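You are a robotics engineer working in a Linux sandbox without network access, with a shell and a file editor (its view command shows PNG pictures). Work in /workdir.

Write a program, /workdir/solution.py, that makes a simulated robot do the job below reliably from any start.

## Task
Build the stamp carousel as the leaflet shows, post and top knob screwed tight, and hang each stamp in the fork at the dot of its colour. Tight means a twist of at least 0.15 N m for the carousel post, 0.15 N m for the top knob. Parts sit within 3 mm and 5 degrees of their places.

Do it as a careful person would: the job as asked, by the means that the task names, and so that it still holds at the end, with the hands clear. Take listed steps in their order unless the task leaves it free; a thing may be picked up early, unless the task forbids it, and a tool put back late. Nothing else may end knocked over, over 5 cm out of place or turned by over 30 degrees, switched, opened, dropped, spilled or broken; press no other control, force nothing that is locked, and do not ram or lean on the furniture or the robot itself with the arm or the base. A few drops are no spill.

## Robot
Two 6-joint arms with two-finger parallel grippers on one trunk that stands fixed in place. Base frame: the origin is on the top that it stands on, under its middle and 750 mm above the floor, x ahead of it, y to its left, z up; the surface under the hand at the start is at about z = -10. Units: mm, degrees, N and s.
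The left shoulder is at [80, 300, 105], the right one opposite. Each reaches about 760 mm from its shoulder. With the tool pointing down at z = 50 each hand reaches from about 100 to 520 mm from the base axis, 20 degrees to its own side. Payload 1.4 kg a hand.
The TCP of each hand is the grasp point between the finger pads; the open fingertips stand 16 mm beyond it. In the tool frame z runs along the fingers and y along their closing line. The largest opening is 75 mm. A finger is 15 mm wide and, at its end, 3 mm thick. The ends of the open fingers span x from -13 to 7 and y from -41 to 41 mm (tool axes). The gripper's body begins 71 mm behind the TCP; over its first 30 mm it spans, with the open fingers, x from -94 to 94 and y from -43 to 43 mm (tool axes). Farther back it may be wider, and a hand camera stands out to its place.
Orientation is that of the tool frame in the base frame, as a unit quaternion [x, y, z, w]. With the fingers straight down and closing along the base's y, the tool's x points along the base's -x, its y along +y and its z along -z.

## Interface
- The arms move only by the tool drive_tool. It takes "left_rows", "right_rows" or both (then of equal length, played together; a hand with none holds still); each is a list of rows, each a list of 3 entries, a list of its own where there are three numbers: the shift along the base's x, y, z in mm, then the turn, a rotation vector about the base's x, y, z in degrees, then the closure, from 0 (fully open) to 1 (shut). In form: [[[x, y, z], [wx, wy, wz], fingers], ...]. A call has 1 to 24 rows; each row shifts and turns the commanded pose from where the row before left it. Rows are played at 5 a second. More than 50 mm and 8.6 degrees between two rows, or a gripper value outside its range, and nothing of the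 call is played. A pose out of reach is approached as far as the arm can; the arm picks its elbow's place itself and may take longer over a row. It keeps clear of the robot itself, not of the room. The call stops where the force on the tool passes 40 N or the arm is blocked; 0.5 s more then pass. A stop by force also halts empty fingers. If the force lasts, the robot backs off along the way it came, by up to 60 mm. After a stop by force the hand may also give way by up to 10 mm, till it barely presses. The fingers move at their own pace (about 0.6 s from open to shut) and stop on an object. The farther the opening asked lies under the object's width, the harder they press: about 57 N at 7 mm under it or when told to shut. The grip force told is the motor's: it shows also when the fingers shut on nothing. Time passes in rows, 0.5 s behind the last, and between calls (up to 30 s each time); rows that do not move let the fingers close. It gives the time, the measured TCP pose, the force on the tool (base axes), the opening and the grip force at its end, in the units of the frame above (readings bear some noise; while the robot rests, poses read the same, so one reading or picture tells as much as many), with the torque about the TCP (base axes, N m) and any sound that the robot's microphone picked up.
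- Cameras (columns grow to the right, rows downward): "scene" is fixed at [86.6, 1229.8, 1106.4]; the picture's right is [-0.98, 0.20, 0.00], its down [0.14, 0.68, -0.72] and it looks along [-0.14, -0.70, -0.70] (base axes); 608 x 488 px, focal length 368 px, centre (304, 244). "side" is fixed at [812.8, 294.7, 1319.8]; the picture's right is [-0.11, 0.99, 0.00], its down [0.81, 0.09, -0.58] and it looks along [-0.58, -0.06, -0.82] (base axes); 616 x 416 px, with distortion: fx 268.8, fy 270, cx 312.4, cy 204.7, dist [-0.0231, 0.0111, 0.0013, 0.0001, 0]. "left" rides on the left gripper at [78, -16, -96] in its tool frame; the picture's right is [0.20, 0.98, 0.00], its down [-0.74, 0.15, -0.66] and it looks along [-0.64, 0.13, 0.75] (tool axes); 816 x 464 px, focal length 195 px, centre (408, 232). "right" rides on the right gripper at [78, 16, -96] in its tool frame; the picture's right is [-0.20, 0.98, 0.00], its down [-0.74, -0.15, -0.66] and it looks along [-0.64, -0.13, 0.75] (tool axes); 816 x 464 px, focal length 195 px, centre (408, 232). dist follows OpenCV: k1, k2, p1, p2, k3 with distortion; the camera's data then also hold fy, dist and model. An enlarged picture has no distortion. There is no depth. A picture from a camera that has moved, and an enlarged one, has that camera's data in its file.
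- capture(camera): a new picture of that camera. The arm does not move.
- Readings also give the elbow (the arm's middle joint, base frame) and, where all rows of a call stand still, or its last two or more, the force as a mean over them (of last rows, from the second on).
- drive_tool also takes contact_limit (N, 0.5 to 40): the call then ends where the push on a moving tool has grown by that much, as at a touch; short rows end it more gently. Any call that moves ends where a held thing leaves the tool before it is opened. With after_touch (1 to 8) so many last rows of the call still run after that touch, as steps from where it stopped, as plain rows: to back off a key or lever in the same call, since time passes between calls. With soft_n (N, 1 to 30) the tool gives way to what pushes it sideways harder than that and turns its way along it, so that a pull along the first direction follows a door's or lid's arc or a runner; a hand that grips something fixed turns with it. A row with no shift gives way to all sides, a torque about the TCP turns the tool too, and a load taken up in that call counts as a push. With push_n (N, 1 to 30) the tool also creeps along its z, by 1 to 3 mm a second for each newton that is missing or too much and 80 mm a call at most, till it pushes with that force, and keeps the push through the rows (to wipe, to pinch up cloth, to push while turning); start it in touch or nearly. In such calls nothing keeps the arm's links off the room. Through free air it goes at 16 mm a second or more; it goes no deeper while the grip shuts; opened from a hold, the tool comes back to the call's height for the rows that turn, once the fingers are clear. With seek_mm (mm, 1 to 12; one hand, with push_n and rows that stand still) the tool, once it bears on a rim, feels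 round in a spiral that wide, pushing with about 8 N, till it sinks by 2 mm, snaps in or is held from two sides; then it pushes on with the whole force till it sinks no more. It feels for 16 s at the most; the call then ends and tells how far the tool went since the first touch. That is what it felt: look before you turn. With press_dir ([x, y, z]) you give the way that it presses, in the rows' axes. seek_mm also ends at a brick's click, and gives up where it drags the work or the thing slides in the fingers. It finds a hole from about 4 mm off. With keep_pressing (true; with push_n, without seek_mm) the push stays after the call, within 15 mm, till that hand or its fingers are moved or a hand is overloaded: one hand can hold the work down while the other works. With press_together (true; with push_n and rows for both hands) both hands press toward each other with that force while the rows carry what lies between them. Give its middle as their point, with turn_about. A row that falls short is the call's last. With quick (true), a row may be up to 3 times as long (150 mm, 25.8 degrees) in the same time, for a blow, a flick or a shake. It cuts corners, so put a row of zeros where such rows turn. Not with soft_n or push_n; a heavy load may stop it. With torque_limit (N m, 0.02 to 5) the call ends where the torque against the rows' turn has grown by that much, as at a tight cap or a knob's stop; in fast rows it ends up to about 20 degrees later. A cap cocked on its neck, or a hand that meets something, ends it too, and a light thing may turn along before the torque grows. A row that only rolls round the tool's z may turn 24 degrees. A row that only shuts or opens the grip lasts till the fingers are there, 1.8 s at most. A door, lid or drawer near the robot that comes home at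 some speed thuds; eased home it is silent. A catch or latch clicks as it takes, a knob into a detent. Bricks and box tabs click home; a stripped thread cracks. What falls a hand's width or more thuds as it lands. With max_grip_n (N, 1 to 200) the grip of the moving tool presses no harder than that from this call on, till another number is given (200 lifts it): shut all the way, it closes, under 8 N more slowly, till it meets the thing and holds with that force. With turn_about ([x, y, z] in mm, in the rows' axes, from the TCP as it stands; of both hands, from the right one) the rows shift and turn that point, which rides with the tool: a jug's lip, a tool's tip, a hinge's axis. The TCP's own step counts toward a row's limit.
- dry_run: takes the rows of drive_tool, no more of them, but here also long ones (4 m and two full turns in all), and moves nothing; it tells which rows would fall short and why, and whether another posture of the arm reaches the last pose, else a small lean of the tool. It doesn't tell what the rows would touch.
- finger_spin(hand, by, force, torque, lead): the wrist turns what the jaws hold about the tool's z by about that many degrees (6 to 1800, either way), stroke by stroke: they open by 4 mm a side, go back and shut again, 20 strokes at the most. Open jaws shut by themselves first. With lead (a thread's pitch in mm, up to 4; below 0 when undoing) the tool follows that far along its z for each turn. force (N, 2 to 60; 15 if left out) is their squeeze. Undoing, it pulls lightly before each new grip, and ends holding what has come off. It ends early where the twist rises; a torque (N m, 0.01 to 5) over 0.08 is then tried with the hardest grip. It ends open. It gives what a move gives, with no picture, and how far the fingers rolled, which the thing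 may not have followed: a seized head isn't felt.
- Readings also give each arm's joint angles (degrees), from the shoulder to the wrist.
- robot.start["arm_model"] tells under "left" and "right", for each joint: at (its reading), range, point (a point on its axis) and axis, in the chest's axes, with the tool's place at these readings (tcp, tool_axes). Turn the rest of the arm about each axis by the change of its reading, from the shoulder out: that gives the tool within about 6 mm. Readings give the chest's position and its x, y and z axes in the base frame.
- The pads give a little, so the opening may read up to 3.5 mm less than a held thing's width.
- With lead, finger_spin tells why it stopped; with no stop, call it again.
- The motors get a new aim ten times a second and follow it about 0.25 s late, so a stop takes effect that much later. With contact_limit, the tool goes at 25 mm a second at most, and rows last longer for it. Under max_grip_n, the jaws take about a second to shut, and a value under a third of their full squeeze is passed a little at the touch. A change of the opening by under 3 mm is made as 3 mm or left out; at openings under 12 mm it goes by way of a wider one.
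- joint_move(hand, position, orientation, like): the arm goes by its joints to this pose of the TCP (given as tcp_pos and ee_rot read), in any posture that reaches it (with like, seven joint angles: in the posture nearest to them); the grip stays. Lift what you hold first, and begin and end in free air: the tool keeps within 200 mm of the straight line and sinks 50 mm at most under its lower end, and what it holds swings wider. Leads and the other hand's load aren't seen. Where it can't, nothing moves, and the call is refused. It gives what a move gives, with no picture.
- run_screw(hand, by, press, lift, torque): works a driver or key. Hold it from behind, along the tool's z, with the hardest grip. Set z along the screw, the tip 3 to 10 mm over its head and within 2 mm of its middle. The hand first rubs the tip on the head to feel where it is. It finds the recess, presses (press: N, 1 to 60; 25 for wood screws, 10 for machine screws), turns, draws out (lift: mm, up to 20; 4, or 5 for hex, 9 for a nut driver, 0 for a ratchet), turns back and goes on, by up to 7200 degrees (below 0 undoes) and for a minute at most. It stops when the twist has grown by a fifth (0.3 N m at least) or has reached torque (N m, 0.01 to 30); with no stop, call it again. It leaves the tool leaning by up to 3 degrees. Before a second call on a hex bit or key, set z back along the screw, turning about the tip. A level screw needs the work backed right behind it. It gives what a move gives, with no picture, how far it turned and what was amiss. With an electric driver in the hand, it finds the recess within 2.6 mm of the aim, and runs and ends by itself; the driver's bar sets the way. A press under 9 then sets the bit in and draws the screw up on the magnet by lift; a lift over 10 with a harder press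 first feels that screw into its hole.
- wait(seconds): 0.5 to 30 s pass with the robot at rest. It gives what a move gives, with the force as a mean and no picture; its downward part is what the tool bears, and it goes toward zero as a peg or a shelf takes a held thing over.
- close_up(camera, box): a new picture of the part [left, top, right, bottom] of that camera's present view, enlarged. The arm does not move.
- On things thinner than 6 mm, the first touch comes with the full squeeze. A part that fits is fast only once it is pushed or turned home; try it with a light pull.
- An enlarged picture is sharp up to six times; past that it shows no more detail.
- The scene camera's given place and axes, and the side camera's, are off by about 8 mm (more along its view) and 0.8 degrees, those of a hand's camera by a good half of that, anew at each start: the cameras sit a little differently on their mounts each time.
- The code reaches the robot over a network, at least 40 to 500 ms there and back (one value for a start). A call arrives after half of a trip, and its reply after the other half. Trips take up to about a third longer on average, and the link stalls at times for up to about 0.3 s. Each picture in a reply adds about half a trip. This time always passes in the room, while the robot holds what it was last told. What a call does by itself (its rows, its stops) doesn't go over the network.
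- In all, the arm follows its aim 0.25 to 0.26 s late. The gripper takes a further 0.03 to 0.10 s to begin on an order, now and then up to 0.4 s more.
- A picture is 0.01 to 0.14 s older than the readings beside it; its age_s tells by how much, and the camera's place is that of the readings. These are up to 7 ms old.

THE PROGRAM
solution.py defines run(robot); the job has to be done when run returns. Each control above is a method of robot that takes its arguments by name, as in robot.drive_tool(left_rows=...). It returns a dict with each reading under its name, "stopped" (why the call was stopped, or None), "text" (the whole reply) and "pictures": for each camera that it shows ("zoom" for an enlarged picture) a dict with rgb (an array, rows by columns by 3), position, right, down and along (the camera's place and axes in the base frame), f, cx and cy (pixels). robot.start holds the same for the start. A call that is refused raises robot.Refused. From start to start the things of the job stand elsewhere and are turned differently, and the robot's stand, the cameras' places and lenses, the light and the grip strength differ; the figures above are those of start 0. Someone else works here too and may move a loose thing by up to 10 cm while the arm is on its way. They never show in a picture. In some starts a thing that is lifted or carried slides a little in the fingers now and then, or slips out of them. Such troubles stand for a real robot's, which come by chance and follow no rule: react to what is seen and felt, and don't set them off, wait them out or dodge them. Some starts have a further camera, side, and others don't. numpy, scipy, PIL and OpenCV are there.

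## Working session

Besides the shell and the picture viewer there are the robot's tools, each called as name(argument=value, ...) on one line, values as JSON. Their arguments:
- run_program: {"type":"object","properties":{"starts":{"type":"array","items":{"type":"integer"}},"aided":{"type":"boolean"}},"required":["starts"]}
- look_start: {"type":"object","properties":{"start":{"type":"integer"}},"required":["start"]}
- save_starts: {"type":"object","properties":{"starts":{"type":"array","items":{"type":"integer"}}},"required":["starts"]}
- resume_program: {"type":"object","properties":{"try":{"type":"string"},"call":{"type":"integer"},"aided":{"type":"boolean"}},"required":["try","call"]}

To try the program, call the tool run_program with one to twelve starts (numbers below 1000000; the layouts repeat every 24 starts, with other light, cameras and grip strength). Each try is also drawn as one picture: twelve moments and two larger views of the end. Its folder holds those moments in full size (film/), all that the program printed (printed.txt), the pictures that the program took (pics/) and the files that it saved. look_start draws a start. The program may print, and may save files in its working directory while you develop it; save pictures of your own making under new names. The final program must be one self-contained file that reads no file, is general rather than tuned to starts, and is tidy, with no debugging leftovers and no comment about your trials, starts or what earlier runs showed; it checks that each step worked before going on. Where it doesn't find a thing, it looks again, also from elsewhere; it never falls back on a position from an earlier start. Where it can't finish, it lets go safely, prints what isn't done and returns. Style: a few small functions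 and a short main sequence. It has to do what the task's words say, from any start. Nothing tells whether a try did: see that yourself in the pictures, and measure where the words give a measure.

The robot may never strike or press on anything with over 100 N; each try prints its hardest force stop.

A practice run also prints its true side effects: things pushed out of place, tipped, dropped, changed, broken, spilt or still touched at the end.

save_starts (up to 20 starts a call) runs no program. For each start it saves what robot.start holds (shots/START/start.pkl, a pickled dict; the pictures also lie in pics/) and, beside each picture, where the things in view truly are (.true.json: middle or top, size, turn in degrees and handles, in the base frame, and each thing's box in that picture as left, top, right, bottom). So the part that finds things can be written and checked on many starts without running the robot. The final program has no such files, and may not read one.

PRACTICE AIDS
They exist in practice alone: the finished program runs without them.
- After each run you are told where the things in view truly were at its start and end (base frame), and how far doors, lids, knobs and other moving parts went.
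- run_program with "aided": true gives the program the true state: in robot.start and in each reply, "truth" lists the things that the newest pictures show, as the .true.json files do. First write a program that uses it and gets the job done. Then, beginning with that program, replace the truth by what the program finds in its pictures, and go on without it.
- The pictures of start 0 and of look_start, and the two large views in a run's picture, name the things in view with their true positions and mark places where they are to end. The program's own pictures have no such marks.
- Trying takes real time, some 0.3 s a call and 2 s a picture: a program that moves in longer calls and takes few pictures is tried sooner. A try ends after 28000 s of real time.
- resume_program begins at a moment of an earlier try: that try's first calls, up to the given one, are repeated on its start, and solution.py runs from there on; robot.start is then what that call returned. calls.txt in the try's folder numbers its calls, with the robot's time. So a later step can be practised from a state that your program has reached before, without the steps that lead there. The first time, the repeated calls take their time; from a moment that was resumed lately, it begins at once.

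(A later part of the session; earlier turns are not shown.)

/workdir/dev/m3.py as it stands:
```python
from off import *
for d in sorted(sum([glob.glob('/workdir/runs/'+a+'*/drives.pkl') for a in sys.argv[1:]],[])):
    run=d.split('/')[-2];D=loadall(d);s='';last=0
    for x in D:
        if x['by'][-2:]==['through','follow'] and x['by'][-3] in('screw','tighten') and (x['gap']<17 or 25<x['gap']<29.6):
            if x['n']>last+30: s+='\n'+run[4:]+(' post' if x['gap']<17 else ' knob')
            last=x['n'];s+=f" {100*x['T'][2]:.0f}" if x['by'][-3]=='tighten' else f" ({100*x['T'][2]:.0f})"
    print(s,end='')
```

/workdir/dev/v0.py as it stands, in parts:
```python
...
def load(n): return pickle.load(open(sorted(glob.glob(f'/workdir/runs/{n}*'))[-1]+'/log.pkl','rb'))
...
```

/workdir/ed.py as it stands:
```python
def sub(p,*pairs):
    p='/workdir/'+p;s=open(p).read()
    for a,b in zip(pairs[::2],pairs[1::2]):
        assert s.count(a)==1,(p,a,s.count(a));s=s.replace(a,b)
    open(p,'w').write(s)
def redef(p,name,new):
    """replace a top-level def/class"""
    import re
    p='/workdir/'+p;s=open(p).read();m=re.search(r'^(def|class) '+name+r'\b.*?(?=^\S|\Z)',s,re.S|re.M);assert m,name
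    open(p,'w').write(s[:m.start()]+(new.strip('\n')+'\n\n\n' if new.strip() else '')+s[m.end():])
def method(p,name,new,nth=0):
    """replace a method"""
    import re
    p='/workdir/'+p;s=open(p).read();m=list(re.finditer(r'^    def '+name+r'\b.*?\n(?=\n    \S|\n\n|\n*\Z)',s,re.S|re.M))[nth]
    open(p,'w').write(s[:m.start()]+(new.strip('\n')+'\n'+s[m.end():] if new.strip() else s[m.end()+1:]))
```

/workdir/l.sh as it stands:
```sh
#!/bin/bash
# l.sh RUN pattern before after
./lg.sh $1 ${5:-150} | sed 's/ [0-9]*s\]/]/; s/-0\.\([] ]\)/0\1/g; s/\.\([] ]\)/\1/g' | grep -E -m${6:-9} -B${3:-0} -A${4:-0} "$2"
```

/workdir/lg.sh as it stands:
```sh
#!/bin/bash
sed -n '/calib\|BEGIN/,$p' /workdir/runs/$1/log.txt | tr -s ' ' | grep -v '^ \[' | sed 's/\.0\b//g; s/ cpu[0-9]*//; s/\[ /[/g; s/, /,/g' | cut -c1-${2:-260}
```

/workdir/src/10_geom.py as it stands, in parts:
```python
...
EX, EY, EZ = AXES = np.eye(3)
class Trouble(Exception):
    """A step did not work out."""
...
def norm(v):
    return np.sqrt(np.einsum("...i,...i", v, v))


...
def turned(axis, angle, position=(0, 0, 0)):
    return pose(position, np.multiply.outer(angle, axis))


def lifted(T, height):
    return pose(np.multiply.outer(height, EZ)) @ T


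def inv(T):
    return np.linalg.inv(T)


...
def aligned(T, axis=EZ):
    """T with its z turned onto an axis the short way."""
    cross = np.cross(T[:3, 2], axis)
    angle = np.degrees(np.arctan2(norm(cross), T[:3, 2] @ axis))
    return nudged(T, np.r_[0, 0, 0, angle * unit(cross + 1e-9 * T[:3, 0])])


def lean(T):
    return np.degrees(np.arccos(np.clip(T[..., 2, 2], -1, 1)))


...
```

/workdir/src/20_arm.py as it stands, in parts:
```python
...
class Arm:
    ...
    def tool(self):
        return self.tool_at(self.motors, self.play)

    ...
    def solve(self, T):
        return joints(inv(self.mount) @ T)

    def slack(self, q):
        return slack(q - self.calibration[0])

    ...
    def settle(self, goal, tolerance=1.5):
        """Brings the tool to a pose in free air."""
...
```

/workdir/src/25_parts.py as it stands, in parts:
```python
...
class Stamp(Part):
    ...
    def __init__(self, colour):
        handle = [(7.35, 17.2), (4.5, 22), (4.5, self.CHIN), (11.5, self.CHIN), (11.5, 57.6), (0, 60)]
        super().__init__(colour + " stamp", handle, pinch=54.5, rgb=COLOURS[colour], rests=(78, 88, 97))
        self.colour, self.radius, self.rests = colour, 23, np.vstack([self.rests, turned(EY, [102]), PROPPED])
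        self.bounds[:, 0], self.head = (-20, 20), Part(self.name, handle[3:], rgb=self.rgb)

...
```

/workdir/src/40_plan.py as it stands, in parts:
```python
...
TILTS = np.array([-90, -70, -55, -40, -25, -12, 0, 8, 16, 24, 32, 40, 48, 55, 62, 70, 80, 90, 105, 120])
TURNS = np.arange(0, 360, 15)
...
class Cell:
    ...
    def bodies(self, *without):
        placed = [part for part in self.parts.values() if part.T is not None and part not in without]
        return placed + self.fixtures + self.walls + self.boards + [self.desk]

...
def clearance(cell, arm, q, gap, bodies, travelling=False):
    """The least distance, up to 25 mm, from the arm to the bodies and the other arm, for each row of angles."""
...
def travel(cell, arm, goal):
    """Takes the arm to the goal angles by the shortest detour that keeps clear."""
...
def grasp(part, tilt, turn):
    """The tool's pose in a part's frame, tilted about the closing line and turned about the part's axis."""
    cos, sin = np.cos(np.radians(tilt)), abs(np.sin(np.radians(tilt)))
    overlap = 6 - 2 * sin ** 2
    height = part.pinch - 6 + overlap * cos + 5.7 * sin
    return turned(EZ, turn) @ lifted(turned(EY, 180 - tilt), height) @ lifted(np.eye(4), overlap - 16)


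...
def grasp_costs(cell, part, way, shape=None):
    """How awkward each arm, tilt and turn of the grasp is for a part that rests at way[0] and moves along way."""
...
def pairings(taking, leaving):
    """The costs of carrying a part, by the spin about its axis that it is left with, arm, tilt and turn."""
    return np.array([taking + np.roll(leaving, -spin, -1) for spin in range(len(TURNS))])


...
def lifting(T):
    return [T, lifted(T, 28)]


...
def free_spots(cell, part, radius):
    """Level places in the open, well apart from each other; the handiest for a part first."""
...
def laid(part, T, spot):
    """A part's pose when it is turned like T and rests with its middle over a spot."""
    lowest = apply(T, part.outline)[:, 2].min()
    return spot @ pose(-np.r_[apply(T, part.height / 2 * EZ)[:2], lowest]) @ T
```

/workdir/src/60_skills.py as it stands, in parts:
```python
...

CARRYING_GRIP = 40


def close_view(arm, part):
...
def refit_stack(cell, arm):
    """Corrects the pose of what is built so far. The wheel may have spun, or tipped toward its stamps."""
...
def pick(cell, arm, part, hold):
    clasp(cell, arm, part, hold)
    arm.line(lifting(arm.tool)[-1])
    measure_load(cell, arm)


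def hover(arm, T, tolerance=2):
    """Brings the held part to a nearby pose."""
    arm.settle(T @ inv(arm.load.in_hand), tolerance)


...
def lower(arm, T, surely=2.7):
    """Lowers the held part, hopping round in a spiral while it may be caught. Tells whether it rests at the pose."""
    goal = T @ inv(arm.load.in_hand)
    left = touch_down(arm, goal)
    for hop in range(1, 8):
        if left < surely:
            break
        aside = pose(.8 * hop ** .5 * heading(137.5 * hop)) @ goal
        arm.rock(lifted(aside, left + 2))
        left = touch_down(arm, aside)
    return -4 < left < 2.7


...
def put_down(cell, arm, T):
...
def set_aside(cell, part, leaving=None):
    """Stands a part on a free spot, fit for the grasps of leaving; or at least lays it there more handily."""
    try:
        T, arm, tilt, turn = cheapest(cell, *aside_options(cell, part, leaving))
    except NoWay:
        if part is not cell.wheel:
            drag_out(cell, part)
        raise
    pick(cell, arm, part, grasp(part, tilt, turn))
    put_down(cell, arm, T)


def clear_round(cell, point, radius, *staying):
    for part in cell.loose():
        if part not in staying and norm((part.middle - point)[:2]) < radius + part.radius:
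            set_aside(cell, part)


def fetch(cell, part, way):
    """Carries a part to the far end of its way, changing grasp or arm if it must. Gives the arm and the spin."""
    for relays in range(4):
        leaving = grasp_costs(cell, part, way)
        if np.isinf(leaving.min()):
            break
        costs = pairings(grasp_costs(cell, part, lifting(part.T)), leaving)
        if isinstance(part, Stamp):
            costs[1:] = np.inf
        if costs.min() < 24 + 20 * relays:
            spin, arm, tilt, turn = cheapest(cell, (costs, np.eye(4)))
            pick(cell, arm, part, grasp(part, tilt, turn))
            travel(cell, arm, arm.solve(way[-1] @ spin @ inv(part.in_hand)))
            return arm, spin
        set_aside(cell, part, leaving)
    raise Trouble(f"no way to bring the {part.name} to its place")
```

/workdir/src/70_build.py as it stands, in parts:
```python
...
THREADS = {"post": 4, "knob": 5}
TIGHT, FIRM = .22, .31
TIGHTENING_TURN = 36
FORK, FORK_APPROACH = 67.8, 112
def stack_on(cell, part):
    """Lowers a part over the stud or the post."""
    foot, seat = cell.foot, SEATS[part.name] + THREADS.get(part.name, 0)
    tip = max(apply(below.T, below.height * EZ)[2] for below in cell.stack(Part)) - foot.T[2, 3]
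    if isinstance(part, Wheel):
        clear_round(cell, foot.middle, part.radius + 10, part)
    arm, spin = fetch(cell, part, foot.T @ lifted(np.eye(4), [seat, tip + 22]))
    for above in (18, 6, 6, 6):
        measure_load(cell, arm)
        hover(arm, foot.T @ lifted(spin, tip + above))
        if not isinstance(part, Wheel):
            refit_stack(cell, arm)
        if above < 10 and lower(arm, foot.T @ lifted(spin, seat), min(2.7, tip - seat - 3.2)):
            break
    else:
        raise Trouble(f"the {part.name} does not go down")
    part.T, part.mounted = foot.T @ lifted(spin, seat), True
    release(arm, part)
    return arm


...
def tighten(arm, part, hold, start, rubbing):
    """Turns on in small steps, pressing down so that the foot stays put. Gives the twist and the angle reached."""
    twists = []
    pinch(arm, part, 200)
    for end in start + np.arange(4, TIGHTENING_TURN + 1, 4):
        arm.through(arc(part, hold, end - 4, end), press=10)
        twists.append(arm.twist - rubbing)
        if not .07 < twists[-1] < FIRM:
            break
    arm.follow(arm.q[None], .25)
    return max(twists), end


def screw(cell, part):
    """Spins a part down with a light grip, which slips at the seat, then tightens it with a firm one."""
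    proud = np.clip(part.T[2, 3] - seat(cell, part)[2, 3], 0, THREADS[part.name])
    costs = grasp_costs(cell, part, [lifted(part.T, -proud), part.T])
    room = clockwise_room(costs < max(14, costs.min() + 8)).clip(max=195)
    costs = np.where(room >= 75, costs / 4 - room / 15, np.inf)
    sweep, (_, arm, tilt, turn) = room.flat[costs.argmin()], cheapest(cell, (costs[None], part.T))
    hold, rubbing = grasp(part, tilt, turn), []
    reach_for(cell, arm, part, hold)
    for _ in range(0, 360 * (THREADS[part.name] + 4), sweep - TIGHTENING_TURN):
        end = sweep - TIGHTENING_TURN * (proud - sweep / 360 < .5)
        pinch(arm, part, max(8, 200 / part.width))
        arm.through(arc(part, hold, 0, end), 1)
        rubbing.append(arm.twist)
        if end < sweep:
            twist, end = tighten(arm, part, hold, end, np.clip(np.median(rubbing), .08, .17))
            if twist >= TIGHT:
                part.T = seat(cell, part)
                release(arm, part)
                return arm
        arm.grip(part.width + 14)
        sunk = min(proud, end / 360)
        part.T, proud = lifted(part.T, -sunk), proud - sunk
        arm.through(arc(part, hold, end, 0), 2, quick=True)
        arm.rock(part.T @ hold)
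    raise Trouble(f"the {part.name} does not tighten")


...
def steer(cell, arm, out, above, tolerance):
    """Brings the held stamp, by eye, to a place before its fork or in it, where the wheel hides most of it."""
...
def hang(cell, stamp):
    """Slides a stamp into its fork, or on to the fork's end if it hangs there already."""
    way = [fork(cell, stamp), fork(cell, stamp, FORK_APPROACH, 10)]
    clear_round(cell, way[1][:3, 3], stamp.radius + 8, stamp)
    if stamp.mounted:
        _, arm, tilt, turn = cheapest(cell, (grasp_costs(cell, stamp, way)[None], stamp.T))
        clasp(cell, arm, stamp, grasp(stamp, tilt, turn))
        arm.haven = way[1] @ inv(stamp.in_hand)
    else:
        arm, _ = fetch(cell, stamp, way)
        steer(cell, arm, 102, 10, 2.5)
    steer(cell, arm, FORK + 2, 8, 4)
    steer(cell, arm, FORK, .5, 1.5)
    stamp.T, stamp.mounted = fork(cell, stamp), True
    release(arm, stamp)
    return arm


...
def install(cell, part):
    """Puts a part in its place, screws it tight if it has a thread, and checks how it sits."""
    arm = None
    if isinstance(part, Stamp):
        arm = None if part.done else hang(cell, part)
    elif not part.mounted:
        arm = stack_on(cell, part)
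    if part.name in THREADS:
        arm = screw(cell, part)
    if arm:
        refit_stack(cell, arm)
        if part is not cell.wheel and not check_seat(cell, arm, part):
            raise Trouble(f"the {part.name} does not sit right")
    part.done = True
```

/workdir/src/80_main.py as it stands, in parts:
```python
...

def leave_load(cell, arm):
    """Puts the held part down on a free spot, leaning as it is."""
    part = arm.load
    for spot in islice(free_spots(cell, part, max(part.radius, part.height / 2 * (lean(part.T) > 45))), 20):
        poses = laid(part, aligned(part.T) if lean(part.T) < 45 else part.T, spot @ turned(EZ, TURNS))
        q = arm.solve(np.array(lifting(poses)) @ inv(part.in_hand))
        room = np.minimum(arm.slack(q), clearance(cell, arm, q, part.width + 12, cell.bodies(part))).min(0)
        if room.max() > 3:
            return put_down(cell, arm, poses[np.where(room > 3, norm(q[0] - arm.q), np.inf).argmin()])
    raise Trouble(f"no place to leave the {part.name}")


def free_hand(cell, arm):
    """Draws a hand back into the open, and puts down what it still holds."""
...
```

```bash
cd /workdir && cat src/10_geom.py | head -30 && python3 - <<'E'
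from ed import *
sub('src/25_parts.py','pinch=54.5','pinch=56')
sub('src/60_skills.py','''    return -4 < left < 2.7
''','''    return -4 - surely < left < max(surely, 2.7)
''','''def fetch(cell, part, way):''','''def sight_stack(cell, arm, tool):
    """Looks at the stack from the very pose that the hand will have when its load hides it."""
    travel(cell, arm, arm.solve(tool))
    arm.settle(tool, 4)
    refit_stack(cell, arm)


def fetch(cell, part, way):''','''        costs = pairings(grasp_costs(cell, part, lifting(part.T)), leaving)
        if isinstance(part, Stamp):
            costs[1:] = np.inf
''','''        if isinstance(part, Stamp):
            leaving[:, END_ON] += 25
        costs = pairings(grasp_costs(cell, part, lifting(part.T)), leaving)[:1 if isinstance(part, Stamp) else None]
''','''            pick(cell, arm, part, grasp(part, tilt, turn))
            travel(cell, arm, arm.solve(way[-1]''','''            if part is cell.wheel:
                sight_stack(cell, arm, way[-1] @ spin @ grasp(part, tilt, turn))
            pick(cell, arm, part, grasp(part, tilt, turn))
            travel(cell, arm, arm.solve(way[-1]''','''CARRYING_GRIP = 40
''','''CARRYING_GRIP = 40
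END_ON = abs(TILTS + 40) < 20  # grasps in which a stamp's head hides its block from the camera
''')
sub('src/70_build.py','''TIGHT, FIRM = .22, .31
''','''TIGHT, AT_STOP = .15, .36
''','''    if isinstance(part, Wheel):
        clear_round(cell, foot.middle''','''    surely = min(2.7, tip - seat - 3.2) if part.name in THREADS else 5.5
    if part is cell.wheel:
        clear_round(cell, foot.middle''','''        if not isinstance(part, Wheel):
            refit_stack''','''        if part is not cell.wheel:
            refit_stack''','lifted(spin, seat), min(2.7, tip - seat - 3.2)):','lifted(spin, seat), surely):',
'''    """Turns on in small steps, pressing down so that the foot stays put. Gives the twist and the angle reached."""''',
'''    """Turns on in small steps, pressing down so that the foot stays put. Gives the twists and the angle reached."""''',
'if not .07 < twists[-1] < FIRM:','if not .07 < max(twists) < AT_STOP:','return max(twists), end','return twists, end',
'hold, rubbing = grasp(part, tilt, turn), []','hold, rubbing, tight_steps = grasp(part, tilt, turn), [], 0',
'''            twist, end = tighten(arm, part, hold, end, np.clip(np.median(rubbing), .08, .17))
            if twist >= TIGHT:
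''','''            twists, end = tighten(arm, part, hold, end, np.clip(np.median(rubbing), .1, .15))
            tight_steps += sum(twist > TIGHT for twist in twists)
            if tight_steps >= 8 or max(twists) >= AT_STOP:
''','''    """Slides a stamp into its fork, or on to the fork's end if it hangs there already."""''','''    """Slides a stamp into its fork; one that hangs there badly is first drawn out."""''',
'''        arm.haven = way[1] @ inv(stamp.in_hand)
    else:
        arm, _ = fetch(cell, stamp, way)
        steer(cell, arm, 102, 10, 2.5)
''','''        arm.haven = way[1] @ inv(stamp.in_hand)
        hover(arm, lifted(stamp.T, 8), 3)
    else:
        arm, _ = fetch(cell, stamp, way)
    steer(cell, arm, 102, 10, 2.5)
''')
redef('src/80_main.py','leave_load','''def leave_load(cell, arm):
    """Puts the held part down on a free spot, standing or lying as it is held, and as level as the arm allows."""
    part, lying = arm.load, lean(arm.load.T) > 45
    spots = islice(free_spots(cell, part, max(part.radius, lying * part.height / 2)), 20)
    swings = turned(arm.tool[:3, 1], [0, -10, 10, -20, 20]) @ (part.T if lying else aligned(part.T))
    for T, spot in product(swings, spots):
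        poses = laid(part, T, spot @ turned(EZ, TURNS))
        q = arm.solve(np.array(lifting(poses)) @ inv(part.in_hand))
        room = np.minimum(arm.slack(q), clearance(cell, arm, q, part.width + 12, cell.bodies(part))).min(0)
        if room.max() > 3:
            return put_down(cell, arm, poses[np.where(room > 3, norm(q[0] - arm.q), np.inf).argmin()])
    raise Trouble(f"no place to leave the {part.name}")
''')
E
cat src/35_calib.py src/50_survey.py src/55_find.py
```

```text
"""Builds the stamp carousel and hangs the stamps, guided by the hand cameras.

Poses are 4x4 matrices in a frame like the base frame, but with the desk top at z = 0.
A part's own frame has its origin in the middle of its underside and z along its axis.
Lengths are in mm and angles in degrees.
"""
import copy
from collections import Counter
from contextlib import suppress
from functools import cached_property
from itertools import islice
from operator import itemgetter

import cv2
import numpy as np
from scipy import ndimage
from scipy.optimize import least_squares
from scipy.spatial.transform import Rotation

EX, EY, EZ = AXES = np.eye(3)


class Trouble(Exception):
    """A step did not work out."""


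class NoWay(Trouble):
    """A move was not begun, since it could not be planned."""


# ---------------------------------------------------------------- calibration

class Fingers(Box):
    """The outline of the open fingers, which ties the camera to the tool."""

    def __init__(self, view):
        super().__init__((-25, -50, -22), (6, 50, 16), view.tool)
        self.outline = np.array([(-24.3, .3, -5), (-5.7, 0, 16), (5.7, 0, 16), (5.7, 2.8, 16),
                                 (5.75, 7.6, -10.8), (5.9, 12.1, -22)]) + view.gap / 2 * EY

    def holds(self, points):
        return np.zeros(points.shape[:-1], bool)

    def edges(self, eye, step):
        return [segments(self.outline * (1, side, 1), step) for side in (-1, 1)]


class Sighting:
    """A fitted pose as the camera saw it, with weights for how sure each direction is."""

    def __init__(self, view, body, information, floor):
        self.body, self.state, self.seen = body, view.state, inv(view.T) @ body.T
        into_camera = np.kron(np.eye(2), view.T[:3, :3].T)
        doubt = into_camera @ inv(information + 1e-6 * np.eye(6)) @ into_camera.T
        self.weights = inv(np.linalg.cholesky(doubt + np.diag(np.repeat(floor, 3) ** 2)))

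    def misfit(self, expected):
        return self.weights @ twist_between(self.seen, expected)


def calibrate(arm, fingers, sightings, loose):
    """Finds the arm's errors, and the places of the loose landmarks, that explain the sightings."""
    states = [np.array(column) for column in zip(*(s.state for s in sightings))]
    starts = [body.T for body in loose]

    def misfits(x):
        arm.calibration = USUAL + SPREAD * x[:30].reshape(5, 6)
        for body, start, (dx, dy, turn) in zip(loose, starts, x[30:].reshape(-1, 3)):
            body.T = nudged(start, np.array([dx, dy, 0, 0, 0, turn * isinstance(body, Wheel)]))
        from_cameras = inv(arm.tool_at(*states) @ arm.camera) if sightings else []
        misses = [s.misfit(T @ s.body.T) for s, T in zip(sightings, from_cameras)]
        return np.concatenate([x[:30], x[30:] / 50, fingers.misfit(inv(arm.camera)),
                               *(miss / (1 + miss @ miss / 15) ** .35 for miss in misses)])

    guess = np.r_[((arm.calibration - USUAL) / (SPREAD + 1e-9)).ravel(), np.zeros(3 * len(loose))]
    misfits(least_squares(misfits, guess + 1e-3, ftol=1e-3, max_nfev=25, x_scale=1e3).x)


def sight_fingers(arm):
    view = View(arm, apply(arm.tool, (0, 0, 2)), 62)
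    view.free[3:-3, 3:-3] = 2
    fingers = Fingers(view)
    search(fingers, [view], [view.tool], 10, 1.2, heights=np.arange(-12, 13, 2))
    share, information = fit(fingers, [view], (5, 5, 5, .5, .5, .5), reach=1.5)
    return Sighting(view, fingers, information * (share > .4), (.1, .05))


def warmth(rgb):
    return (rgb[..., 0] - rgb[..., 2]) / (rgb[..., 0] + rgb[..., 2] + 30)


def spot_wheel(wheel, view, places):
    """Puts the wheel at the place where its ring of dots shows best. Gives a score up to 1."""
    places = places[view.shows(places) | view.shows(places + 30 * EX) | view.shows(places + 30 * EY)]
    if not len(places):
        return 0
    rings = [view.project(places[:, None] + Wheel.PLATE * EZ + r * heading(9 * np.arange(40))) for r in (43, 56)]
    ratio = np.log((sample(view.image, rings[0]) + 12) / (sample(view.image, rings[1]) + 12))
    scores = sum(np.roll((1 - norm(ratio - np.log((np.float32(rgb) + 12) / 142))).clip(0), -5 * k, 1)
                 for k, rgb in enumerate(COLOURS.values())) / 8
    place, turn = np.unravel_index(scores.argmax(), scores.shape)
    wheel.T = turned(EZ, 9 * turn, places[place])
    return scores.max()


def spot_foot(foot, view, places):
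    """Puts the foot at the place where a grey disc shows best on the wood. Gives a score up to 1."""
    places = places[norm(places[:, :2]) > 130]
    rings = [view.project(places[:, None] + 7 * EZ + r * heading(15 * np.arange(24))) for r in (25, 52, 72)]
    core, inner, outer = (warmth(sample(view.image, ring)) for ring in rings)
    steps = np.clip((outer - np.maximum(core, inner)) / .18, -1, 1)
    scores = (steps * (sample(view.free, rings[1]) > 1) * (sample(view.free, rings[2]) > 1)).mean(1)
    foot.T = pose(places[scores > scores.max() - .04].mean(0))
    return scores.max()


def sight_landmark(arm, whole, body, spot):
    """Finds the wheel or the foot in a whole view and measures it in an enlarged one."""
    known, level = body.T, BOARD if spot is spot_wheel else 0
    if known is None:
        places = grid(np.arange(120, 760, 5), np.arange(-330, 560, 5), [level])
    else:
        places = known[:3, 3] + grid(np.arange(-50, 51, 4), np.arange(-50, 51, 4), [0])
    sighting = None
    if spot(body, whole, places) > .4 and whole.shows(circle(body.T[:3, 3], 55, 15)[0]).mean() > .7:
        view = View(arm, body.T[:3, 3], 2 * body.radius + 40)
        search(body, [view], [body.T], 18, 3, heights=np.arange(-20, 21, 5))
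        share, information = fit(body, [view], (30, 30, 30, 6, 6, 6 if level else .01), reach=4)
        if share > .45:
            sighting = Sighting(view, body, information, (.5, .15))
            if known is None:
                known = turned(EZ, bearing(body.T[:3, 0]), (*body.T[:2, 3], level))
    body.T = known
    return sighting


# ---------------------------------------------------------------- survey

# Joint angles for looking round with the left hand drawn in; the right arm mirrors them.
LOOKOUTS = np.array([(0, 5, -5, 85, -20, 20), (5, 0, 10, 75, -30, -100), (-20, -10, 20, 75, -25, -110),
                     (-35, 0, 0, 85, -25, -45), (-50, -10, 5, 80, 20, -25), (-60, -5, 5, 85, 5, -15),
                     (-60, 10, 5, 85, 30, 70), (-25, 0, 10, 75, 25, 85), (-10, -10, 15, 80, -10, 15)], float)
RAISED = LOOKOUTS + (0, -22, -5, 0, 0, 0)
PARKED = np.array([0., -20, 15, 65, 0, 0])


def tour(cell, arm, lookouts):
    """Takes a whole view from each lookout that the arm can get to."""
    for q in lookouts * (1 if arm.name == "left" else (-1, 1, 1, 1, -1, -1)) + arm.calibration[0]:
        if clearance(cell, arm, q, WIDE_OPEN, cell.bodies(), True) > 14:
            with suppress(NoWay):
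                travel(cell, arm, q)
                yield View(arm)


def look_round(cell, arm):
    """Calibrates an arm and its camera's colours on the wheel and the foot. Gives the whole views taken."""
    landmarks = {cell.wheel: spot_wheel, cell.foot: spot_foot}
    loose = [body for body in landmarks if body.T is None]
    views, sightings, fingers = [], [], None
    for lookouts in (LOOKOUTS, RAISED):
        for view in tour(cell, arm, lookouts):
            views.append(view)
            fingers = fingers or sight_fingers(arm)
            sightings += filter(None, [sight_landmark(arm, view, *entry) for entry in landmarks.items()])
            calibrate(arm, fingers, sightings, [body for body in loose if body.T is not None])
        if len(sightings) > 3 and all(body.T is not None for body in landmarks):
            break
    else:
        raise Trouble("cannot make out the wheel and the foot")
    arm.ready, arm.berth = True, PARKED
    for view in views:
        view.locate()
    grey = apply(cell.wheel.T, circle(Wheel.PLATE * EZ, 56, 9)[0])
    gain = 130 / np.ma.median(colours_at(views, grey), (0, 1)).filled(130)
    arm.balance = arm.balance * gain
    for view in views:
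        view.image *= gain
    return views


def colours_at(views, places, screens=()):
    """The colour that each view shows at each place, masked where it shows none."""
    pixels = [view.project(places) for view in views]
    hidden = np.array([sample(view.free, uv) < 2 for view, uv in zip(views, pixels)])
    for view, mask in zip(views, hidden):
        for body in screens:
            mask[~mask] = body.hides(places[~mask], view.eye)
    return np.ma.array([sample(view.image, uv) for view, uv in zip(views, pixels)], mask=np.stack(3 * [hidden], -1))


def find_desk(cell, views):
    """Finds the outline of the wooden top. The two edges with most light behind them lie along walls."""
    places = grid(np.arange(-500, 1300, 12), np.arange(-1200, 1200, 12), [0]).reshape(150, 200, 3)
    colours = np.ma.median(colours_at(views, places), 0).filled(0)
    patches = ndimage.label(ndimage.binary_opening(warmth(colours) > .125, iterations=2))[0]
    wood = patches == np.bincount(patches[patches > 0]).argmax()
    middle, size, turn = cv2.minAreaRect(places[wood][:, :2].astype(np.float32))
    cell.desk = Board(*size, turned(EZ, turn, (*middle, 0)))
    edges = [cell.desk.T @ turned(EZ, 90 * side) @ pose(size[side % 2] / 2 * EX) for side in range(4)]
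    behind = grid((25, 40), np.linspace(-.4, .4, 30) * min(size), [0])
    edges.sort(key=lambda edge: np.percentile(np.r_[0, colours_at(views, apply(edge, behind)).compressed()], 20))
    cell.walls = [Box((0, -2000, 0), (500, 2000, 2000), edge) for edge in edges[2:]]


def find_furnishings(cell, views):
    """Finds the boards and the leaflet, which are laid out along the desk, starting from the wheel."""
    layout = cell.wheel.T @ turned(EZ, 90)
    cell.boards = [Board(230, 270, pose((20, -25, 0))), Board(150, 250, pose((475, -40, 0)))]
    leaflet = Leaflet(turned(EX, 63.3, (260, 150, -BOARD)))
    for body, radius in zip(cell.boards + [leaflet], (50, 100, 130)):
        body.T = layout @ body.T
        best = sorted(views, key=lambda view: -len(view.edges(body)[0]))[:4]
        search(body, best, nudged(body.T, grid(*5 * [[0]], np.arange(-15, 16, 3))), radius, 9)
        fit(body, best, (20, 20, 1, .5, .5, 5), reach=8)
    cell.fixtures.append(leaflet)


# ---------------------------------------------------------------- finding the small parts

WOOD = 143, 116, 80
CERTAIN = 1.15


def votes(colours, rgb):
    """The share of the views that show a colour, for each place."""
    shown = ~colours.mask[..., 0]
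    return sum(likeness(seen, rgb) * sure for seen, sure in zip(colours.data, shown)) / (shown.sum(0) + 1)


def patches(cell, part, places, own, plain):
    """The places of a grid where a part's colour makes a small patch, best on plain ground; the clearest first."""
    ring = abs(norm(grid(*2 * [np.arange(-5, 6)])) - 5).reshape(11, 11, 1) < .6
    own_round, plain_round = (ndimage.convolve(share, ring / ring.sum()) for share in (own, plain))
    strength = (ndimage.gaussian_filter(own, (1, 1, 0)) - own_round) * (plain_round + .25)
    places, strength = places[strength > .06], strength[strength > .06]
    strength *= np.all([body.room(places) > 2 for body in cell.bodies()], 0)
    strength *= (cell.desk.beside(places) < -10) & (norm((places - cell.foot.middle)[:, :2]) > 18)
    if part.lost_at is not None:
        strength *= np.exp(-norm(places - part.lost_at) / 200)
    while strength.any():
        place = places[strength.argmax()]
        strength[norm(places - place) < 30] = 0
        if list(resting_poses(cell, part, place)):
            yield place


def resting_poses(cell, part, place):
    """For each way that a part may rest with its colour at a place, the poses that it may be swung to."""
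    column = np.linspace(place * (1, 1, 0), place, 50)
    ground = column[np.any([body.room(column) <= 0 for body in cell.bodies()], 0)][-1]
    level = ground[2] <= BOARD + 2 and min(abs(board.beside(place)) for board in cell.boards) > 2.2 * part.radius
    for rest in part.rests:
        rest = laid(part, rest, np.eye(4))
        core, propped = apply(rest, part.core), 0 < lean(rest) < 45
        if core[:, 2].min() - 16 < place[2] - ground[2] < core[:, 2].max() + 20 and not (propped and level):
            swings = np.arange(0, 360 if lean(rest) else 180 if isinstance(part, Stamp) else 1, min(12, 600 / part.height))
            yield turned(EZ, swings, ground) @ pose(-core.mean(0) * (1, 1, 0)) @ rest


def likeliest(part, views, poses):
    """The few of the poses that look best in the views, each shifted to where it does."""
    found = [(search(part, views, [T], 12 + part.height / 4, 3, disagree=2), part.T) for T in poses]
    return [T for _, T in sorted(found, key=itemgetter(0))[-3:]]


def try_pose(part, views, guess, others):
    """Fits a part in each view by itself, from a guess. Gives a score, up to about 2, and the poses."""
    scores, poses, tilt = [], [], 4 if lean(guess) > 1 else .7
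    for view in views:
        share = track(part, view, [([guess], 11)], (3, 3, 3, tilt, tilt, 8), others)
        scores.append(share + search(part, [view], [part.T], 0, 1, others) - tilt / 40)
        poses.append(part.T)
    return np.mean(scores), poses[np.argmax(scores)], poses


def label_vote(view, stamp, T):
    """Above zero where a view puts the lettering on the -y side of a stamp at T, below zero on the other."""
    stamp.T = T
    facing = unit(apply(inv(T), view.eye) - 10 * EZ)[1]
    strip = apply(T, grid(np.arange(-13, 13, .5), [10.2 * np.sign(facing)], (8, 10, 12)))
    shade = np.log(sample(view.image, view.project(strip[view.shows(strip, [stamp])])).mean(1) + 12)
    if len(shade) < 60:
        return 0
    lettering = np.clip(np.median(abs(shade[6:] - shade[:-6])) / .04 - 1, -1, 2)
    return -np.sign(facing) * max(0, abs(facing) - .2) * lettering


def examine(cell, part, place):
    """Looks at a place from several sides. Gives how well the part fits what rests there, and in which pose."""
    ghost, views, others = copy.copy(part), [], cell.loose() + cell.stack(Wheel, Stamp)
    ways, best = list(resting_poses(cell, part, place)), (0, None)
    for arm in islice(viewpoints(cell, place), 4):
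        views = views[-1:] + [View(arm, place, 50 + 1.3 * part.height)]
        if len(views) < 2:
            continue
        guesses = [T for poses in ways for T in likeliest(ghost, views, poses)]
        score, T, poses = max((try_pose(ghost, views, T, others) for T in guesses), key=itemgetter(0))
        side = sum(map(label_vote, views, 2 * [ghost], poses)) if isinstance(part, Stamp) else 1
        search(ghost, views, [T @ turned(EZ, 180 * (side < 0))], 10, 2, others, np.arange(-8, 9, 2))
        best = max(best, (score if abs(side) > .05 else min(score, CERTAIN), ghost.T), key=itemgetter(0))
        if not .75 < best[0] <= CERTAIN:
            break
    return best


def find_parts(cell, views):
    """Looks for the small parts whose places are not known; the tall ones first, whose ends look like others."""
    spans = [np.arange(low, high, 5) for low, high in cell.desk.bounds.T[:2].clip(-650, 650)]
    places = apply(cell.desk.T, grid(*spans, (12, 20, 56, 90))).reshape(*map(len, spans), -1, 3)
    places = places if cell.wheel.mounted else places[:, :, :-1]
    colours = colours_at(views, places, cell.stack(Wheel))
    plain = votes(colours, WOOD)
    plain[..., 3:] = .5
    for part in sorted(cell.missing(), key=lambda part: -part.height):
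        best = (.95 if np.ptp(part.rgb) > 40 else 1.04), None
        for place in islice(patches(cell, part, places, votes(colours, part.rgb), plain), 6):
            best = max(best, examine(cell, part, place), key=itemgetter(0))
            if best[0] > CERTAIN:
                break
        part.T = best[1]


def survey(cell):
    """Calibrates the arms that are needed, and finds everything on the desk."""
    views = look_round(cell, cell.arms[0])
    cell.foot.mounted = True
    find_desk(cell, views)
    find_furnishings(cell, views)
    if min(board.T[1, 3] for board in cell.boards) < -150:
        views += look_round(cell, cell.arms[1])
    with suppress(Trouble):
        find_parts(cell, views)
        search_desk(cell)


def search_desk(cell):
    """Looks for missing parts round where they were lost, the carousel and the boards, and from the lookouts."""
    if cell.missing():
        places = [part.lost_at for part in cell.missing() if part.lost_at is not None]
        places += [body.T[:3, 3] for body in [cell.foot] + cell.boards]
        views = [View(arm) for place in places for arm in islice(viewpoints(cell, place), 3)]
        find_parts(cell, views + [view for arm in cell.arms if arm.ready for view in tour(cell, arm, LOOKOUTS[::2])])
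```

```bash
cd /workdir && python3 - <<'E'
from ed import *
sub('src/10_geom.py','import islice','import islice, product')
sub('src/60_skills.py','''    return -4 - surely < left < max(surely, 2.7)
''','''    margin = max(surely, 2.7)
    return -1.5 * margin < left < margin
''')
E
cat dev/sim.py | head -70; python3 dev/res.py 031_start3:install:wheel:green 031_start2:install:wheel:green
```

```text
"""planner-only simulation on true layouts"""
from off import *
import off,traceback
from truth import truth,starts
NAMES={'foot':'carousel foot','post':'carousel post','collar':'brass collar','wheel':'stamp wheel','spacer':'nylon spacer','knob':'top knob'}
class Rob: pass
def drive(s,aims,pace=1.,rest=4,**o):
    s.motors=s.aim=np.array(aims[-1]);s.gap=s.opening if s.opening else getattr(s,'w',0);s.gn=o.get('max_grip_n',getattr(s,'gn',200));s.twist=.1 if s.gn<100 else .5
    if s.load:s.load.T=s.tool@s.load.in_hand
Arm.drive=drive;Arm.lead=lambda s,q,sense,press=0:0*q+1e-6*sense
Arm.settle=lambda s,g,t=0:s.follow(s.solve(g)[None])
for f in('refit','refit_stack','measure_load','check_seat'):setattr(off,f,lambda *a,**k:1)
off.lower=lambda arm,T,s=0:arm.follow(arm.solve(T@inv(arm.load.in_hand))[None]) or True
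out=[];_r=off.reach_for;_s=off.set_aside;_t=off.travel
def rf(cell,arm,part,hold):
    arm.w=part.width;r=_r(cell,arm,part,hold);out.append(f"{arm.name[0].upper()}{180-np.degrees(np.arctan2(-hold[2,0],hold[2,2]))%360:.0f}");return r
off.reach_for=rf
def sa(cell,part,*a):out.append('('+part.name[:3]);_s(cell,part,*a);out.append(')')
off.set_aside=sa
_d=off.drag_out
def dg(cell,part):
    T=part.T;out.append('DRAG');W=[];ch=off.cheapest
    def spy(*a):r=ch(*a);W.append(r[0]);return r
    off.cheapest=spy
    for a in cell.arms:a.w=30
    try:_d(cell,part)
    finally:part.T=T;off.cheapest=ch
    if not W or abs(part.lost_at-W[-1][-1,:3,3]).max()>1:return
    d=W[-1][-1,:3,3]-W[-1][0,:3,3];part.T=pose(d*(1,1,0))@T;out.append(str(d[:2].round().astype(int)));raise Dragged
class Dragged(Exception):pass
off.drag_out=dg
def do(cell,p):
    for _ in range(4):
        try:return install(cell,p)
        except Dragged:pass
    raise Trouble('drags')
def make(s):
    T=truth(s);rob=Rob();rob.start=pickle.load(open(f'/workdir/shots/{s}/start.pkl','rb'));cell=Cell(rob);rng=np.random.default_rng(s)
    z0=T['carousel foot']['foot_top_z'][0]
    for n,p in cell.parts.items():
        t=T.get(NAMES.get(n)) or next((t for m,t in T.items() if m.endswith('stamp') and n.endswith('stamp') and m.split()[0]==n.split()[0]),None)
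        if not t:continue
        if s%24==11 and n=='post':rng=np.random.default_rng(59);rng.choice([-1,1])
        ax=(EY if t['tilt']>90 and 'stamp' in n else EX)*rng.choice([-1,1])
        p.T=turned(EZ,t['yaw']-90*(n=='wheel'),np.array(t['centre'])-z0*EZ)@turned(ax,t['tilt'])@pose(-p.height/2*EZ)
    K=cell.parts['wheel'].T@turned(EZ,90);K[2,3]=8;y=bearing(K[:3,0]);y=min((-90,-139,180,-180),key=lambda a:abs(a-y))
    cell.boards=[Board(230,270,K@pose((18.5,-26,0))),Board(150,250,K@pose((473.5,-38,0)))]
    D=turned(EZ,y,apply(K,(268,-40,-8)));cell.desk=Board(1200,800,D);cell.walls=[Box((0,-2000,0),(500,2000,2000),D@turned(EZ,a)@pose(d*EX)) for a,d in((90,400),(180,600))]
    L=T.get('carousel leaflet');cell.fixtures.append(Leaflet((turned(EZ,L['yaw'],(*L['centre'][:2],0))@pose(-96.5*EY) if L else D@pose((0,190,0)))@turned(EX,63.3)))
    cell.parts['foot'].mounted=True
    for a in cell.arms:
        a.calibration[3,2]=-z0
        if a.name=='left' or cell.parts['foot'].T[1,3]<60:a.ready=True;a.berth=PARKED;a.motors=PARKED.copy()
    return cell
if __name__=='__main__':
  for s in [int(x) for x in sys.argv[1:]] or starts():
    cell=make(s);out.clear();t0=time.time()
    for n in [*SEATS,*(c+' stamp' for c in HANGING_ORDER)]:
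        p=cell.parts[n];out.append(' '+n[:3]+':')
        if p.T is None:continue
        try:do(cell,p)
        except Trouble as e:
            out.append(f'!!{e} {[x.name for x in traceback.extract_tb(e.__traceback__)][2:]}')
            if n in SEATS:break
            for a in cell.arms:a.load=None;a.motors=a.berth.copy()
            p.T=None
    print(s,''.join(out),f'{time.time()-t0:.0f}s',flush=True)
031_start3 264 725.6
031_start2 305 958.7
```

resume_program(try="031_start3", call=264, aided=true)

```text
start 3: the program ran to its end; ended at 1565 s after 280 calls; force stops 0; side effects: none; picture: runs/032_start3/film.png
truly, at the start (base frame, mm): carousel foot middle [395.0, 155.0, 8.0], turned 43.0 degrees; brass collar middle [455.0, 247.0, 0.0], turned -110.0 degrees; red urgent stamp middle [237.0, -94.0, 32.0], turned -125.0 degrees; blue copy stamp middle [284.0, 76.0, 29.0], turned -156.0 degrees; green paid stamp middle [285.0, -130.0, 32.0], turned -107.0 degrees; yellow draft stamp middle [209.0, 71.0, 32.0], turned -132.0 degrees; purple filed stamp middle [166.0, -61.0, 29.0], turned -164.0 degrees; white sent stamp middle [330.0, -64.0, 32.0], turned -55.0 degrees; orange void stamp middle [131.0, 54.0, 30.0], turned -21.0 degrees; black checked stamp middle [290.0, 13.0, 32.0], turned 57.0 degrees; stamp wheel middle [624.0, 292.0, 12.0], turned -134.0 degrees; nylon spacer middle [447.0, 499.0, -1.0], turned -162.0 degrees; carousel post middle [611.0, 154.0, 53.0], turned -134.0 degrees; top knob middle [403.0, 554.0, 7.0], turned -179.0 degrees; carousel parts board middle [593.0, 297.0, 4.0], turned -134.0 degrees; stamp board middle [251.0, -17.0, -2.0], turned -132.0 degrees
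truly, at the end (base frame, mm): carousel foot middle [395.0, 155.0, 8.0], turned 43.0 degrees; brass collar middle [395.0, 155.0, 68.0], turned -161.0 degrees; red urgent stamp middle [237.0, -94.0, 32.0], turned -125.0 degrees; blue copy stamp middle [284.0, 76.0, 29.0], turned -156.0 degrees; green paid stamp middle [285.0, -130.0, 32.0], turned -107.0 degrees; yellow draft stamp middle [411.0, 89.0, 65.0], turned 15.0 degrees; purple filed stamp middle [166.0, -61.0, 29.0], turned -164.0 degrees; white sent stamp middle [330.0, -64.0, 32.0], turned -55.0 degrees; black checked stamp middle [290.0, 13.0, 32.0], turned 57.0 degrees; stamp wheel middle [394.0, 155.0, 83.0], turned -121.0 degrees; nylon spacer middle [394.0, 155.0, 97.0], turned 128.0 degrees; carousel post middle [395.0, 155.0, 61.0], turned -134.0 degrees; top knob middle [395.0, 155.0, 116.0], turned 131.0 degrees; stamp board middle [251.0, -17.0, -2.0], turned -132.0 degrees; carousel leaflet middle [604.0, -57.0, 127.0], turned -134.0 degrees; carousel parts board middle [593.0, 297.0, 4.0], turned -134.0 degrees
Setback with the wheel: the wheel is not where it was
```

resume_program(try="031_start2", call=305, aided=true)

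```text
start 2: the program ran to its end; ended at 1996 s after 328 calls; force stops 0; side effects: none; picture: runs/033_start2/film.png
truly, at the start (base frame, mm): carousel foot middle [408.0, -111.0, 6.0], turned 75.0 degrees; brass collar middle [408.0, -2.0, -2.0], turned 70.0 degrees; red urgent stamp middle [402.0, -340.0, 30.0], turned -86.0 degrees; blue copy stamp middle [346.0, -268.0, 30.0], turned -112.0 degrees; green paid stamp middle [462.0, -336.0, 30.0], turned -86.0 degrees; yellow draft stamp middle [277.0, -272.0, 30.0], turned -86.0 degrees; purple filed stamp middle [386.0, -414.0, 4.0], turned 46.0 degrees; white sent stamp middle [457.0, -260.0, 30.0], turned -86.0 degrees; orange void stamp middle [174.0, -396.0, 22.0], turned -151.0 degrees; black checked stamp middle [397.0, -264.0, 30.0], turned -86.0 degrees; stamp wheel middle [374.0, 170.0, 10.0], turned -86.0 degrees; nylon spacer middle [77.0, 155.0, -3.0], turned -94.0 degrees; carousel post middle [507.0, 32.0, 1.0], turned -20.0 degrees; top knob middle [167.0, 253.0, 5.0], turned 65.0 degrees; stamp board middle [369.0, -304.0, -4.0], turned -86.0 degrees; carousel parts board middle [349.0, 151.0, 2.0], turned -86.0 degrees
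truly, at the end (base frame, mm): carousel foot middle [407.0, -111.0, 6.0], turned 73.0 degrees; red urgent stamp middle [402.0, -340.0, 30.0], turned -86.0 degrees; blue copy stamp middle [346.0, -268.0, 30.0], turned -112.0 degrees; green paid stamp middle [462.0, -336.0, 30.0], turned -86.0 degrees; yellow draft stamp middle [438.0, -171.0, 63.0], turned 29.0 degrees; purple filed stamp middle [386.0, -414.0, 4.0], turned 46.0 degrees; white sent stamp middle [232.0, -156.0, 22.0], turned -60.0 degrees; orange void stamp middle [174.0, -396.0, 22.0], turned -151.0 degrees; black checked stamp middle [397.0, -264.0, 30.0], turned -86.0 degrees; stamp wheel middle [407.0, -111.0, 81.0], turned -107.0 degrees; nylon spacer middle [407.0, -111.0, 95.0], turned -171.0 degrees; carousel post middle [407.0, -111.0, 59.0], turned 133.0 degrees; top knob middle [407.0, -111.0, 113.0], turned 32.0 degrees; stamp board middle [369.0, -304.0, -4.0], turned -86.0 degrees; carousel leaflet middle [644.0, -50.0, 125.0], turned -87.0 degrees; carousel parts board middle [348.0, 151.0, 2.0], turned -86.0 degrees
Setback with the knob: the knob is not where it was
```

```bash
cd /workdir; ls runs | tail -3; for r in 032_start3 033_start2; do ./l.sh $r "DONE install wheel" 32 0 150 1 | grep -v "rock settle"; echo; done; cd dev; python3 m3.py 032 033; echo; python3 m2.py 032 033; python3 h4.py 032 033; cd ..; ./l.sh 033_start2 TROUBLE 2 0 170
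```

```text
031_start9
032_start3
033_start2
[11] #3 refit wheel 0.72 at [643 285.5 3.8] lean 0.2 moved [1.2 0.6 -0.2 0 -0.2 0 ] err [-6 1 -5] y-0 t0
[11] #4 refit wheel 0.72 at [643 285.5 3.7] lean 0 moved [0 0 -0.1 0 0 0 ] err [-6 1 -5] y-0 t0
[15] #5 refit_stack foot 0.68 at [415.5 150.7 -2.9] lean 0.6 moved [1 -1.2 -2.9 0 0.6 0 ] err [-3 1 -3] y-0 t0
[17] #6 refit_stack foot 0.76 at [418.7 151.6 -2.7] lean 0.7 moved [3.2 1 0.1 0.1 0.1 0 ] err [0 2 -3] y-0 t0
[17] DONE recover wheel:[624,292,12] y-134 t0
[17] BEGIN install wheel
[17] grasp fetch left 40 180 cost 22
[20] #7 refit_stack foot 0.71 at [413.8 152.2 -4.7] lean 0.7 moved [-4.9 0.5 -2 -0.1 0 0 ] err [-5 2 -5] y-0 t0
[22] #8 refit wheel 0.89 at [637.1 286.2 3.4] lean 0.4 moved [-5.9 0.7 -0.3 -0.5 0 0.1] err [-12 2 -5] y-0 t0
[22] #9 refit wheel 0.78 at [636.9 286.5 3.5] lean 0.1 moved [-0.2 0.3 0.1 -0.1 0 0 ] err [-12 2 -5] y-0 t0
[31] #10 measure_load wheel 0.81 at [639.9 286.4 38.2] lean 0.8 moved [1.6 0 -0.5 -0.4 -0.2 -0.1] err [-14 1 -4] y-1 t0
[33] #11 measure_load wheel 0.81 at [420.1 148.8 142.8] lean 0.6 moved [0 0 0 0 0 0] err [-5 3 -4] y-0 t0
[37] #12 measure_load wheel 0.82 at [415.9 151.7 130.6] lean 0.7 moved [0 -0.1 0 0 0 0.1] err [-5 3 -3] y-0 t1
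[40] rock touch_down [410.2 150.9 137.5] [2.1 -1.7 3.5 -0.2 -0.7 0.2] [-2 0 -2] 27.3
[41] rock touch_down [412.2 150 137.3] [4.1 -2.6 6.7 -0.6 -1.6 0.1] [1 -1 -1] 27.3
[42] rock lower [407.7 152 138.8] [0.1 -1.2 -0.4 -0.1 -0.2 0 ] [1 0 -2] 27.3
[43] rock touch_down [407.7 152.5 133.2] [0.2 -0.7 1.3 -0.1 -0.3 0 ] [0 0 -2] 27.3
[44] rock touch_down [408.2 152.4 128.3] [0.6 -0.8 2.1 0.1 -0.2 0.1] [1 0 -1] 27.3
[45] rock touch_down [407.3 153.3 121.2] [-0.2 0.1 -0.1 0 0 0.3] [-1 0 -3] 27.3
[46] rock touch_down [406.5 153.1 114.7] [-1.1 -0.1 0.6 -0.1 0 -0.2] [0 1 -2] 27.3
[47] rock touch_down [406.4 153.6 108 ] [-1.1 0.4 0.3 0.3 0.1 0.1] [0 -1 -3] 27.3
[48] rock touch_down [405.9 152.9 101.1] [-1.6 -0.3 0.1 0.1 0.1 -0.1] [2 -1 -1] 27.3
[49] rock touch_down [406.1 152.7 99.4] [-1.4 -0.5 5.4 -0.1 -0.4 0.1] [-1 0 0] 27.3
[52] #13 refit_stack wheel 0.84 at [413.4 153.3 76.6] lean 0.2 moved [-1.4 1.2 2.3 -0.2 -0.9 0 ] err [-6 3 -3] y-0 t0
[52] DONE install wheel:[395,155,83] y-104 t0

[2] BEGIN install wheel
[2] grasp fetch right 32 225 cost 18
[5] #1 refit_stack foot 0.72 at [413.6 -118 1.4] lean 0.6 moved [-1.5 -1 -1 -0.1 0.2 0 ] err [-2 -1 1] y-0 t0
[7] #2 refit wheel 0.87 at [381 165.8 10.8] lean 0.5 moved [-0.5 -1.7 2.8 -0.2 -0.4 0 ] err [-1 2 2] y-0 t0
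[7] #3 refit wheel 0.87 at [381 165.8 10.8] lean 0.5 moved [0 0 0 -0.2 -0.4 0 ] err [-1 2 2] y-0 t0
[14] #4 measure_load wheel 0.84 at [382 165.2 44 ] lean 0.3 moved [0.1 0.1 0.8 0.2 -0.1 0 ] err [0 1 5] y-1 t0
[16] #5 measure_load wheel 0.86 at [416 -117.5 144.5] lean 0.6 moved [0 0 0 0 0 0] err [-3 1 3] y0 t0
[19] #6 measure_load wheel 0.83 at [414.8 -116.3 137.1] lean 0.5 moved [-0.3 0.3 -0.2 0 0.1 0.1] err [-3 1 3] y-0 t1
[22] rock touch_down [408.2 -120.3 139.1] [-0.5 0 -0.9 0 0 -0.1] [-2 -1 -4] 27.4
[23] rock touch_down [408.5 -119.3 132.1] [-0.3 1 0 0 0.1 0.2] [0 0 -2] 27.4
[24] rock touch_down [408.7 -119.9 125.4] [-0.1 0.4 0.3 0 0.1 -0.1] [0 0 -2] 27.4
[25] rock touch_down [408.2 -120.3 118.4] [-0.5 0 0 0.1 0 0.2] [-1 0 -3] 27.4
[26] rock touch_down [409 -120.5 111.1] [0.3 -0.2 -0.3 0 0.1 0 ] [0 -1 -2] 27.4
[27] rock touch_down [408.5 -119.9 105 ] [-0.2 0.4 0.9 0.2 0 0.2] [0 0 -2] 27.4
[28] rock touch_down [408.9 -119.9 104.2] [0.2 0.4 6.2 0.3 -0.5 0.1] [0 -1 0] 27.4
[31] #7 refit_stack wheel 0.87 at [414.1 -117.5 82.1] lean 0.1 moved [0 -0.1 1.7 0.4 -0.4 -0.1] err [-3 1 3] y-0 t0
[31] DONE install wheel:[409,-112,81] y-105 t0


start3 knob (11) (11) (13) (10) (10) (9) (7) (12) (10) (13) (14) (17) 14 (17) 12 (15) 13 (15) 12 (16) 14 (15) 12 (29) 31 37 33 44 42 44 56
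start2 knob (14) (11) (13) (9) (17) (15) (14) (14) (13) (11) (13) (12) (15) 10 (13) 12 (13) 16 (12) 16 (11) 12 (27) 39 70
032_start3 | knob tw 0.43 d -1.0 post -3.0 foot -1.0
033_start2 | knob tw 0.57 d -1.0 post 0.0 foot -2.0
0 2_start3 yel w0 tip 3.4 at [83. -1.] xdir -90 tilt 23 t0>0
1 3_start2 yel w0 tip 4.2 at [57. -9.] xdir -59 tilt 15 t0>0
2 [3.48 3.82 4.16]
[75] grasp fetch right 48 105 cost 17
[77] #23 refit knob 0.20 at [160.2 235.9 0.1] lean 3 moved [-15.1 -14.9 -0.3 -1.7 -2.6 0 ] err [-10 58 0] y-0 t0
[77] TROUBLE the knob is not where it was ['install','stack_on','fetch','pick','clasp','reach_for','refit']
```

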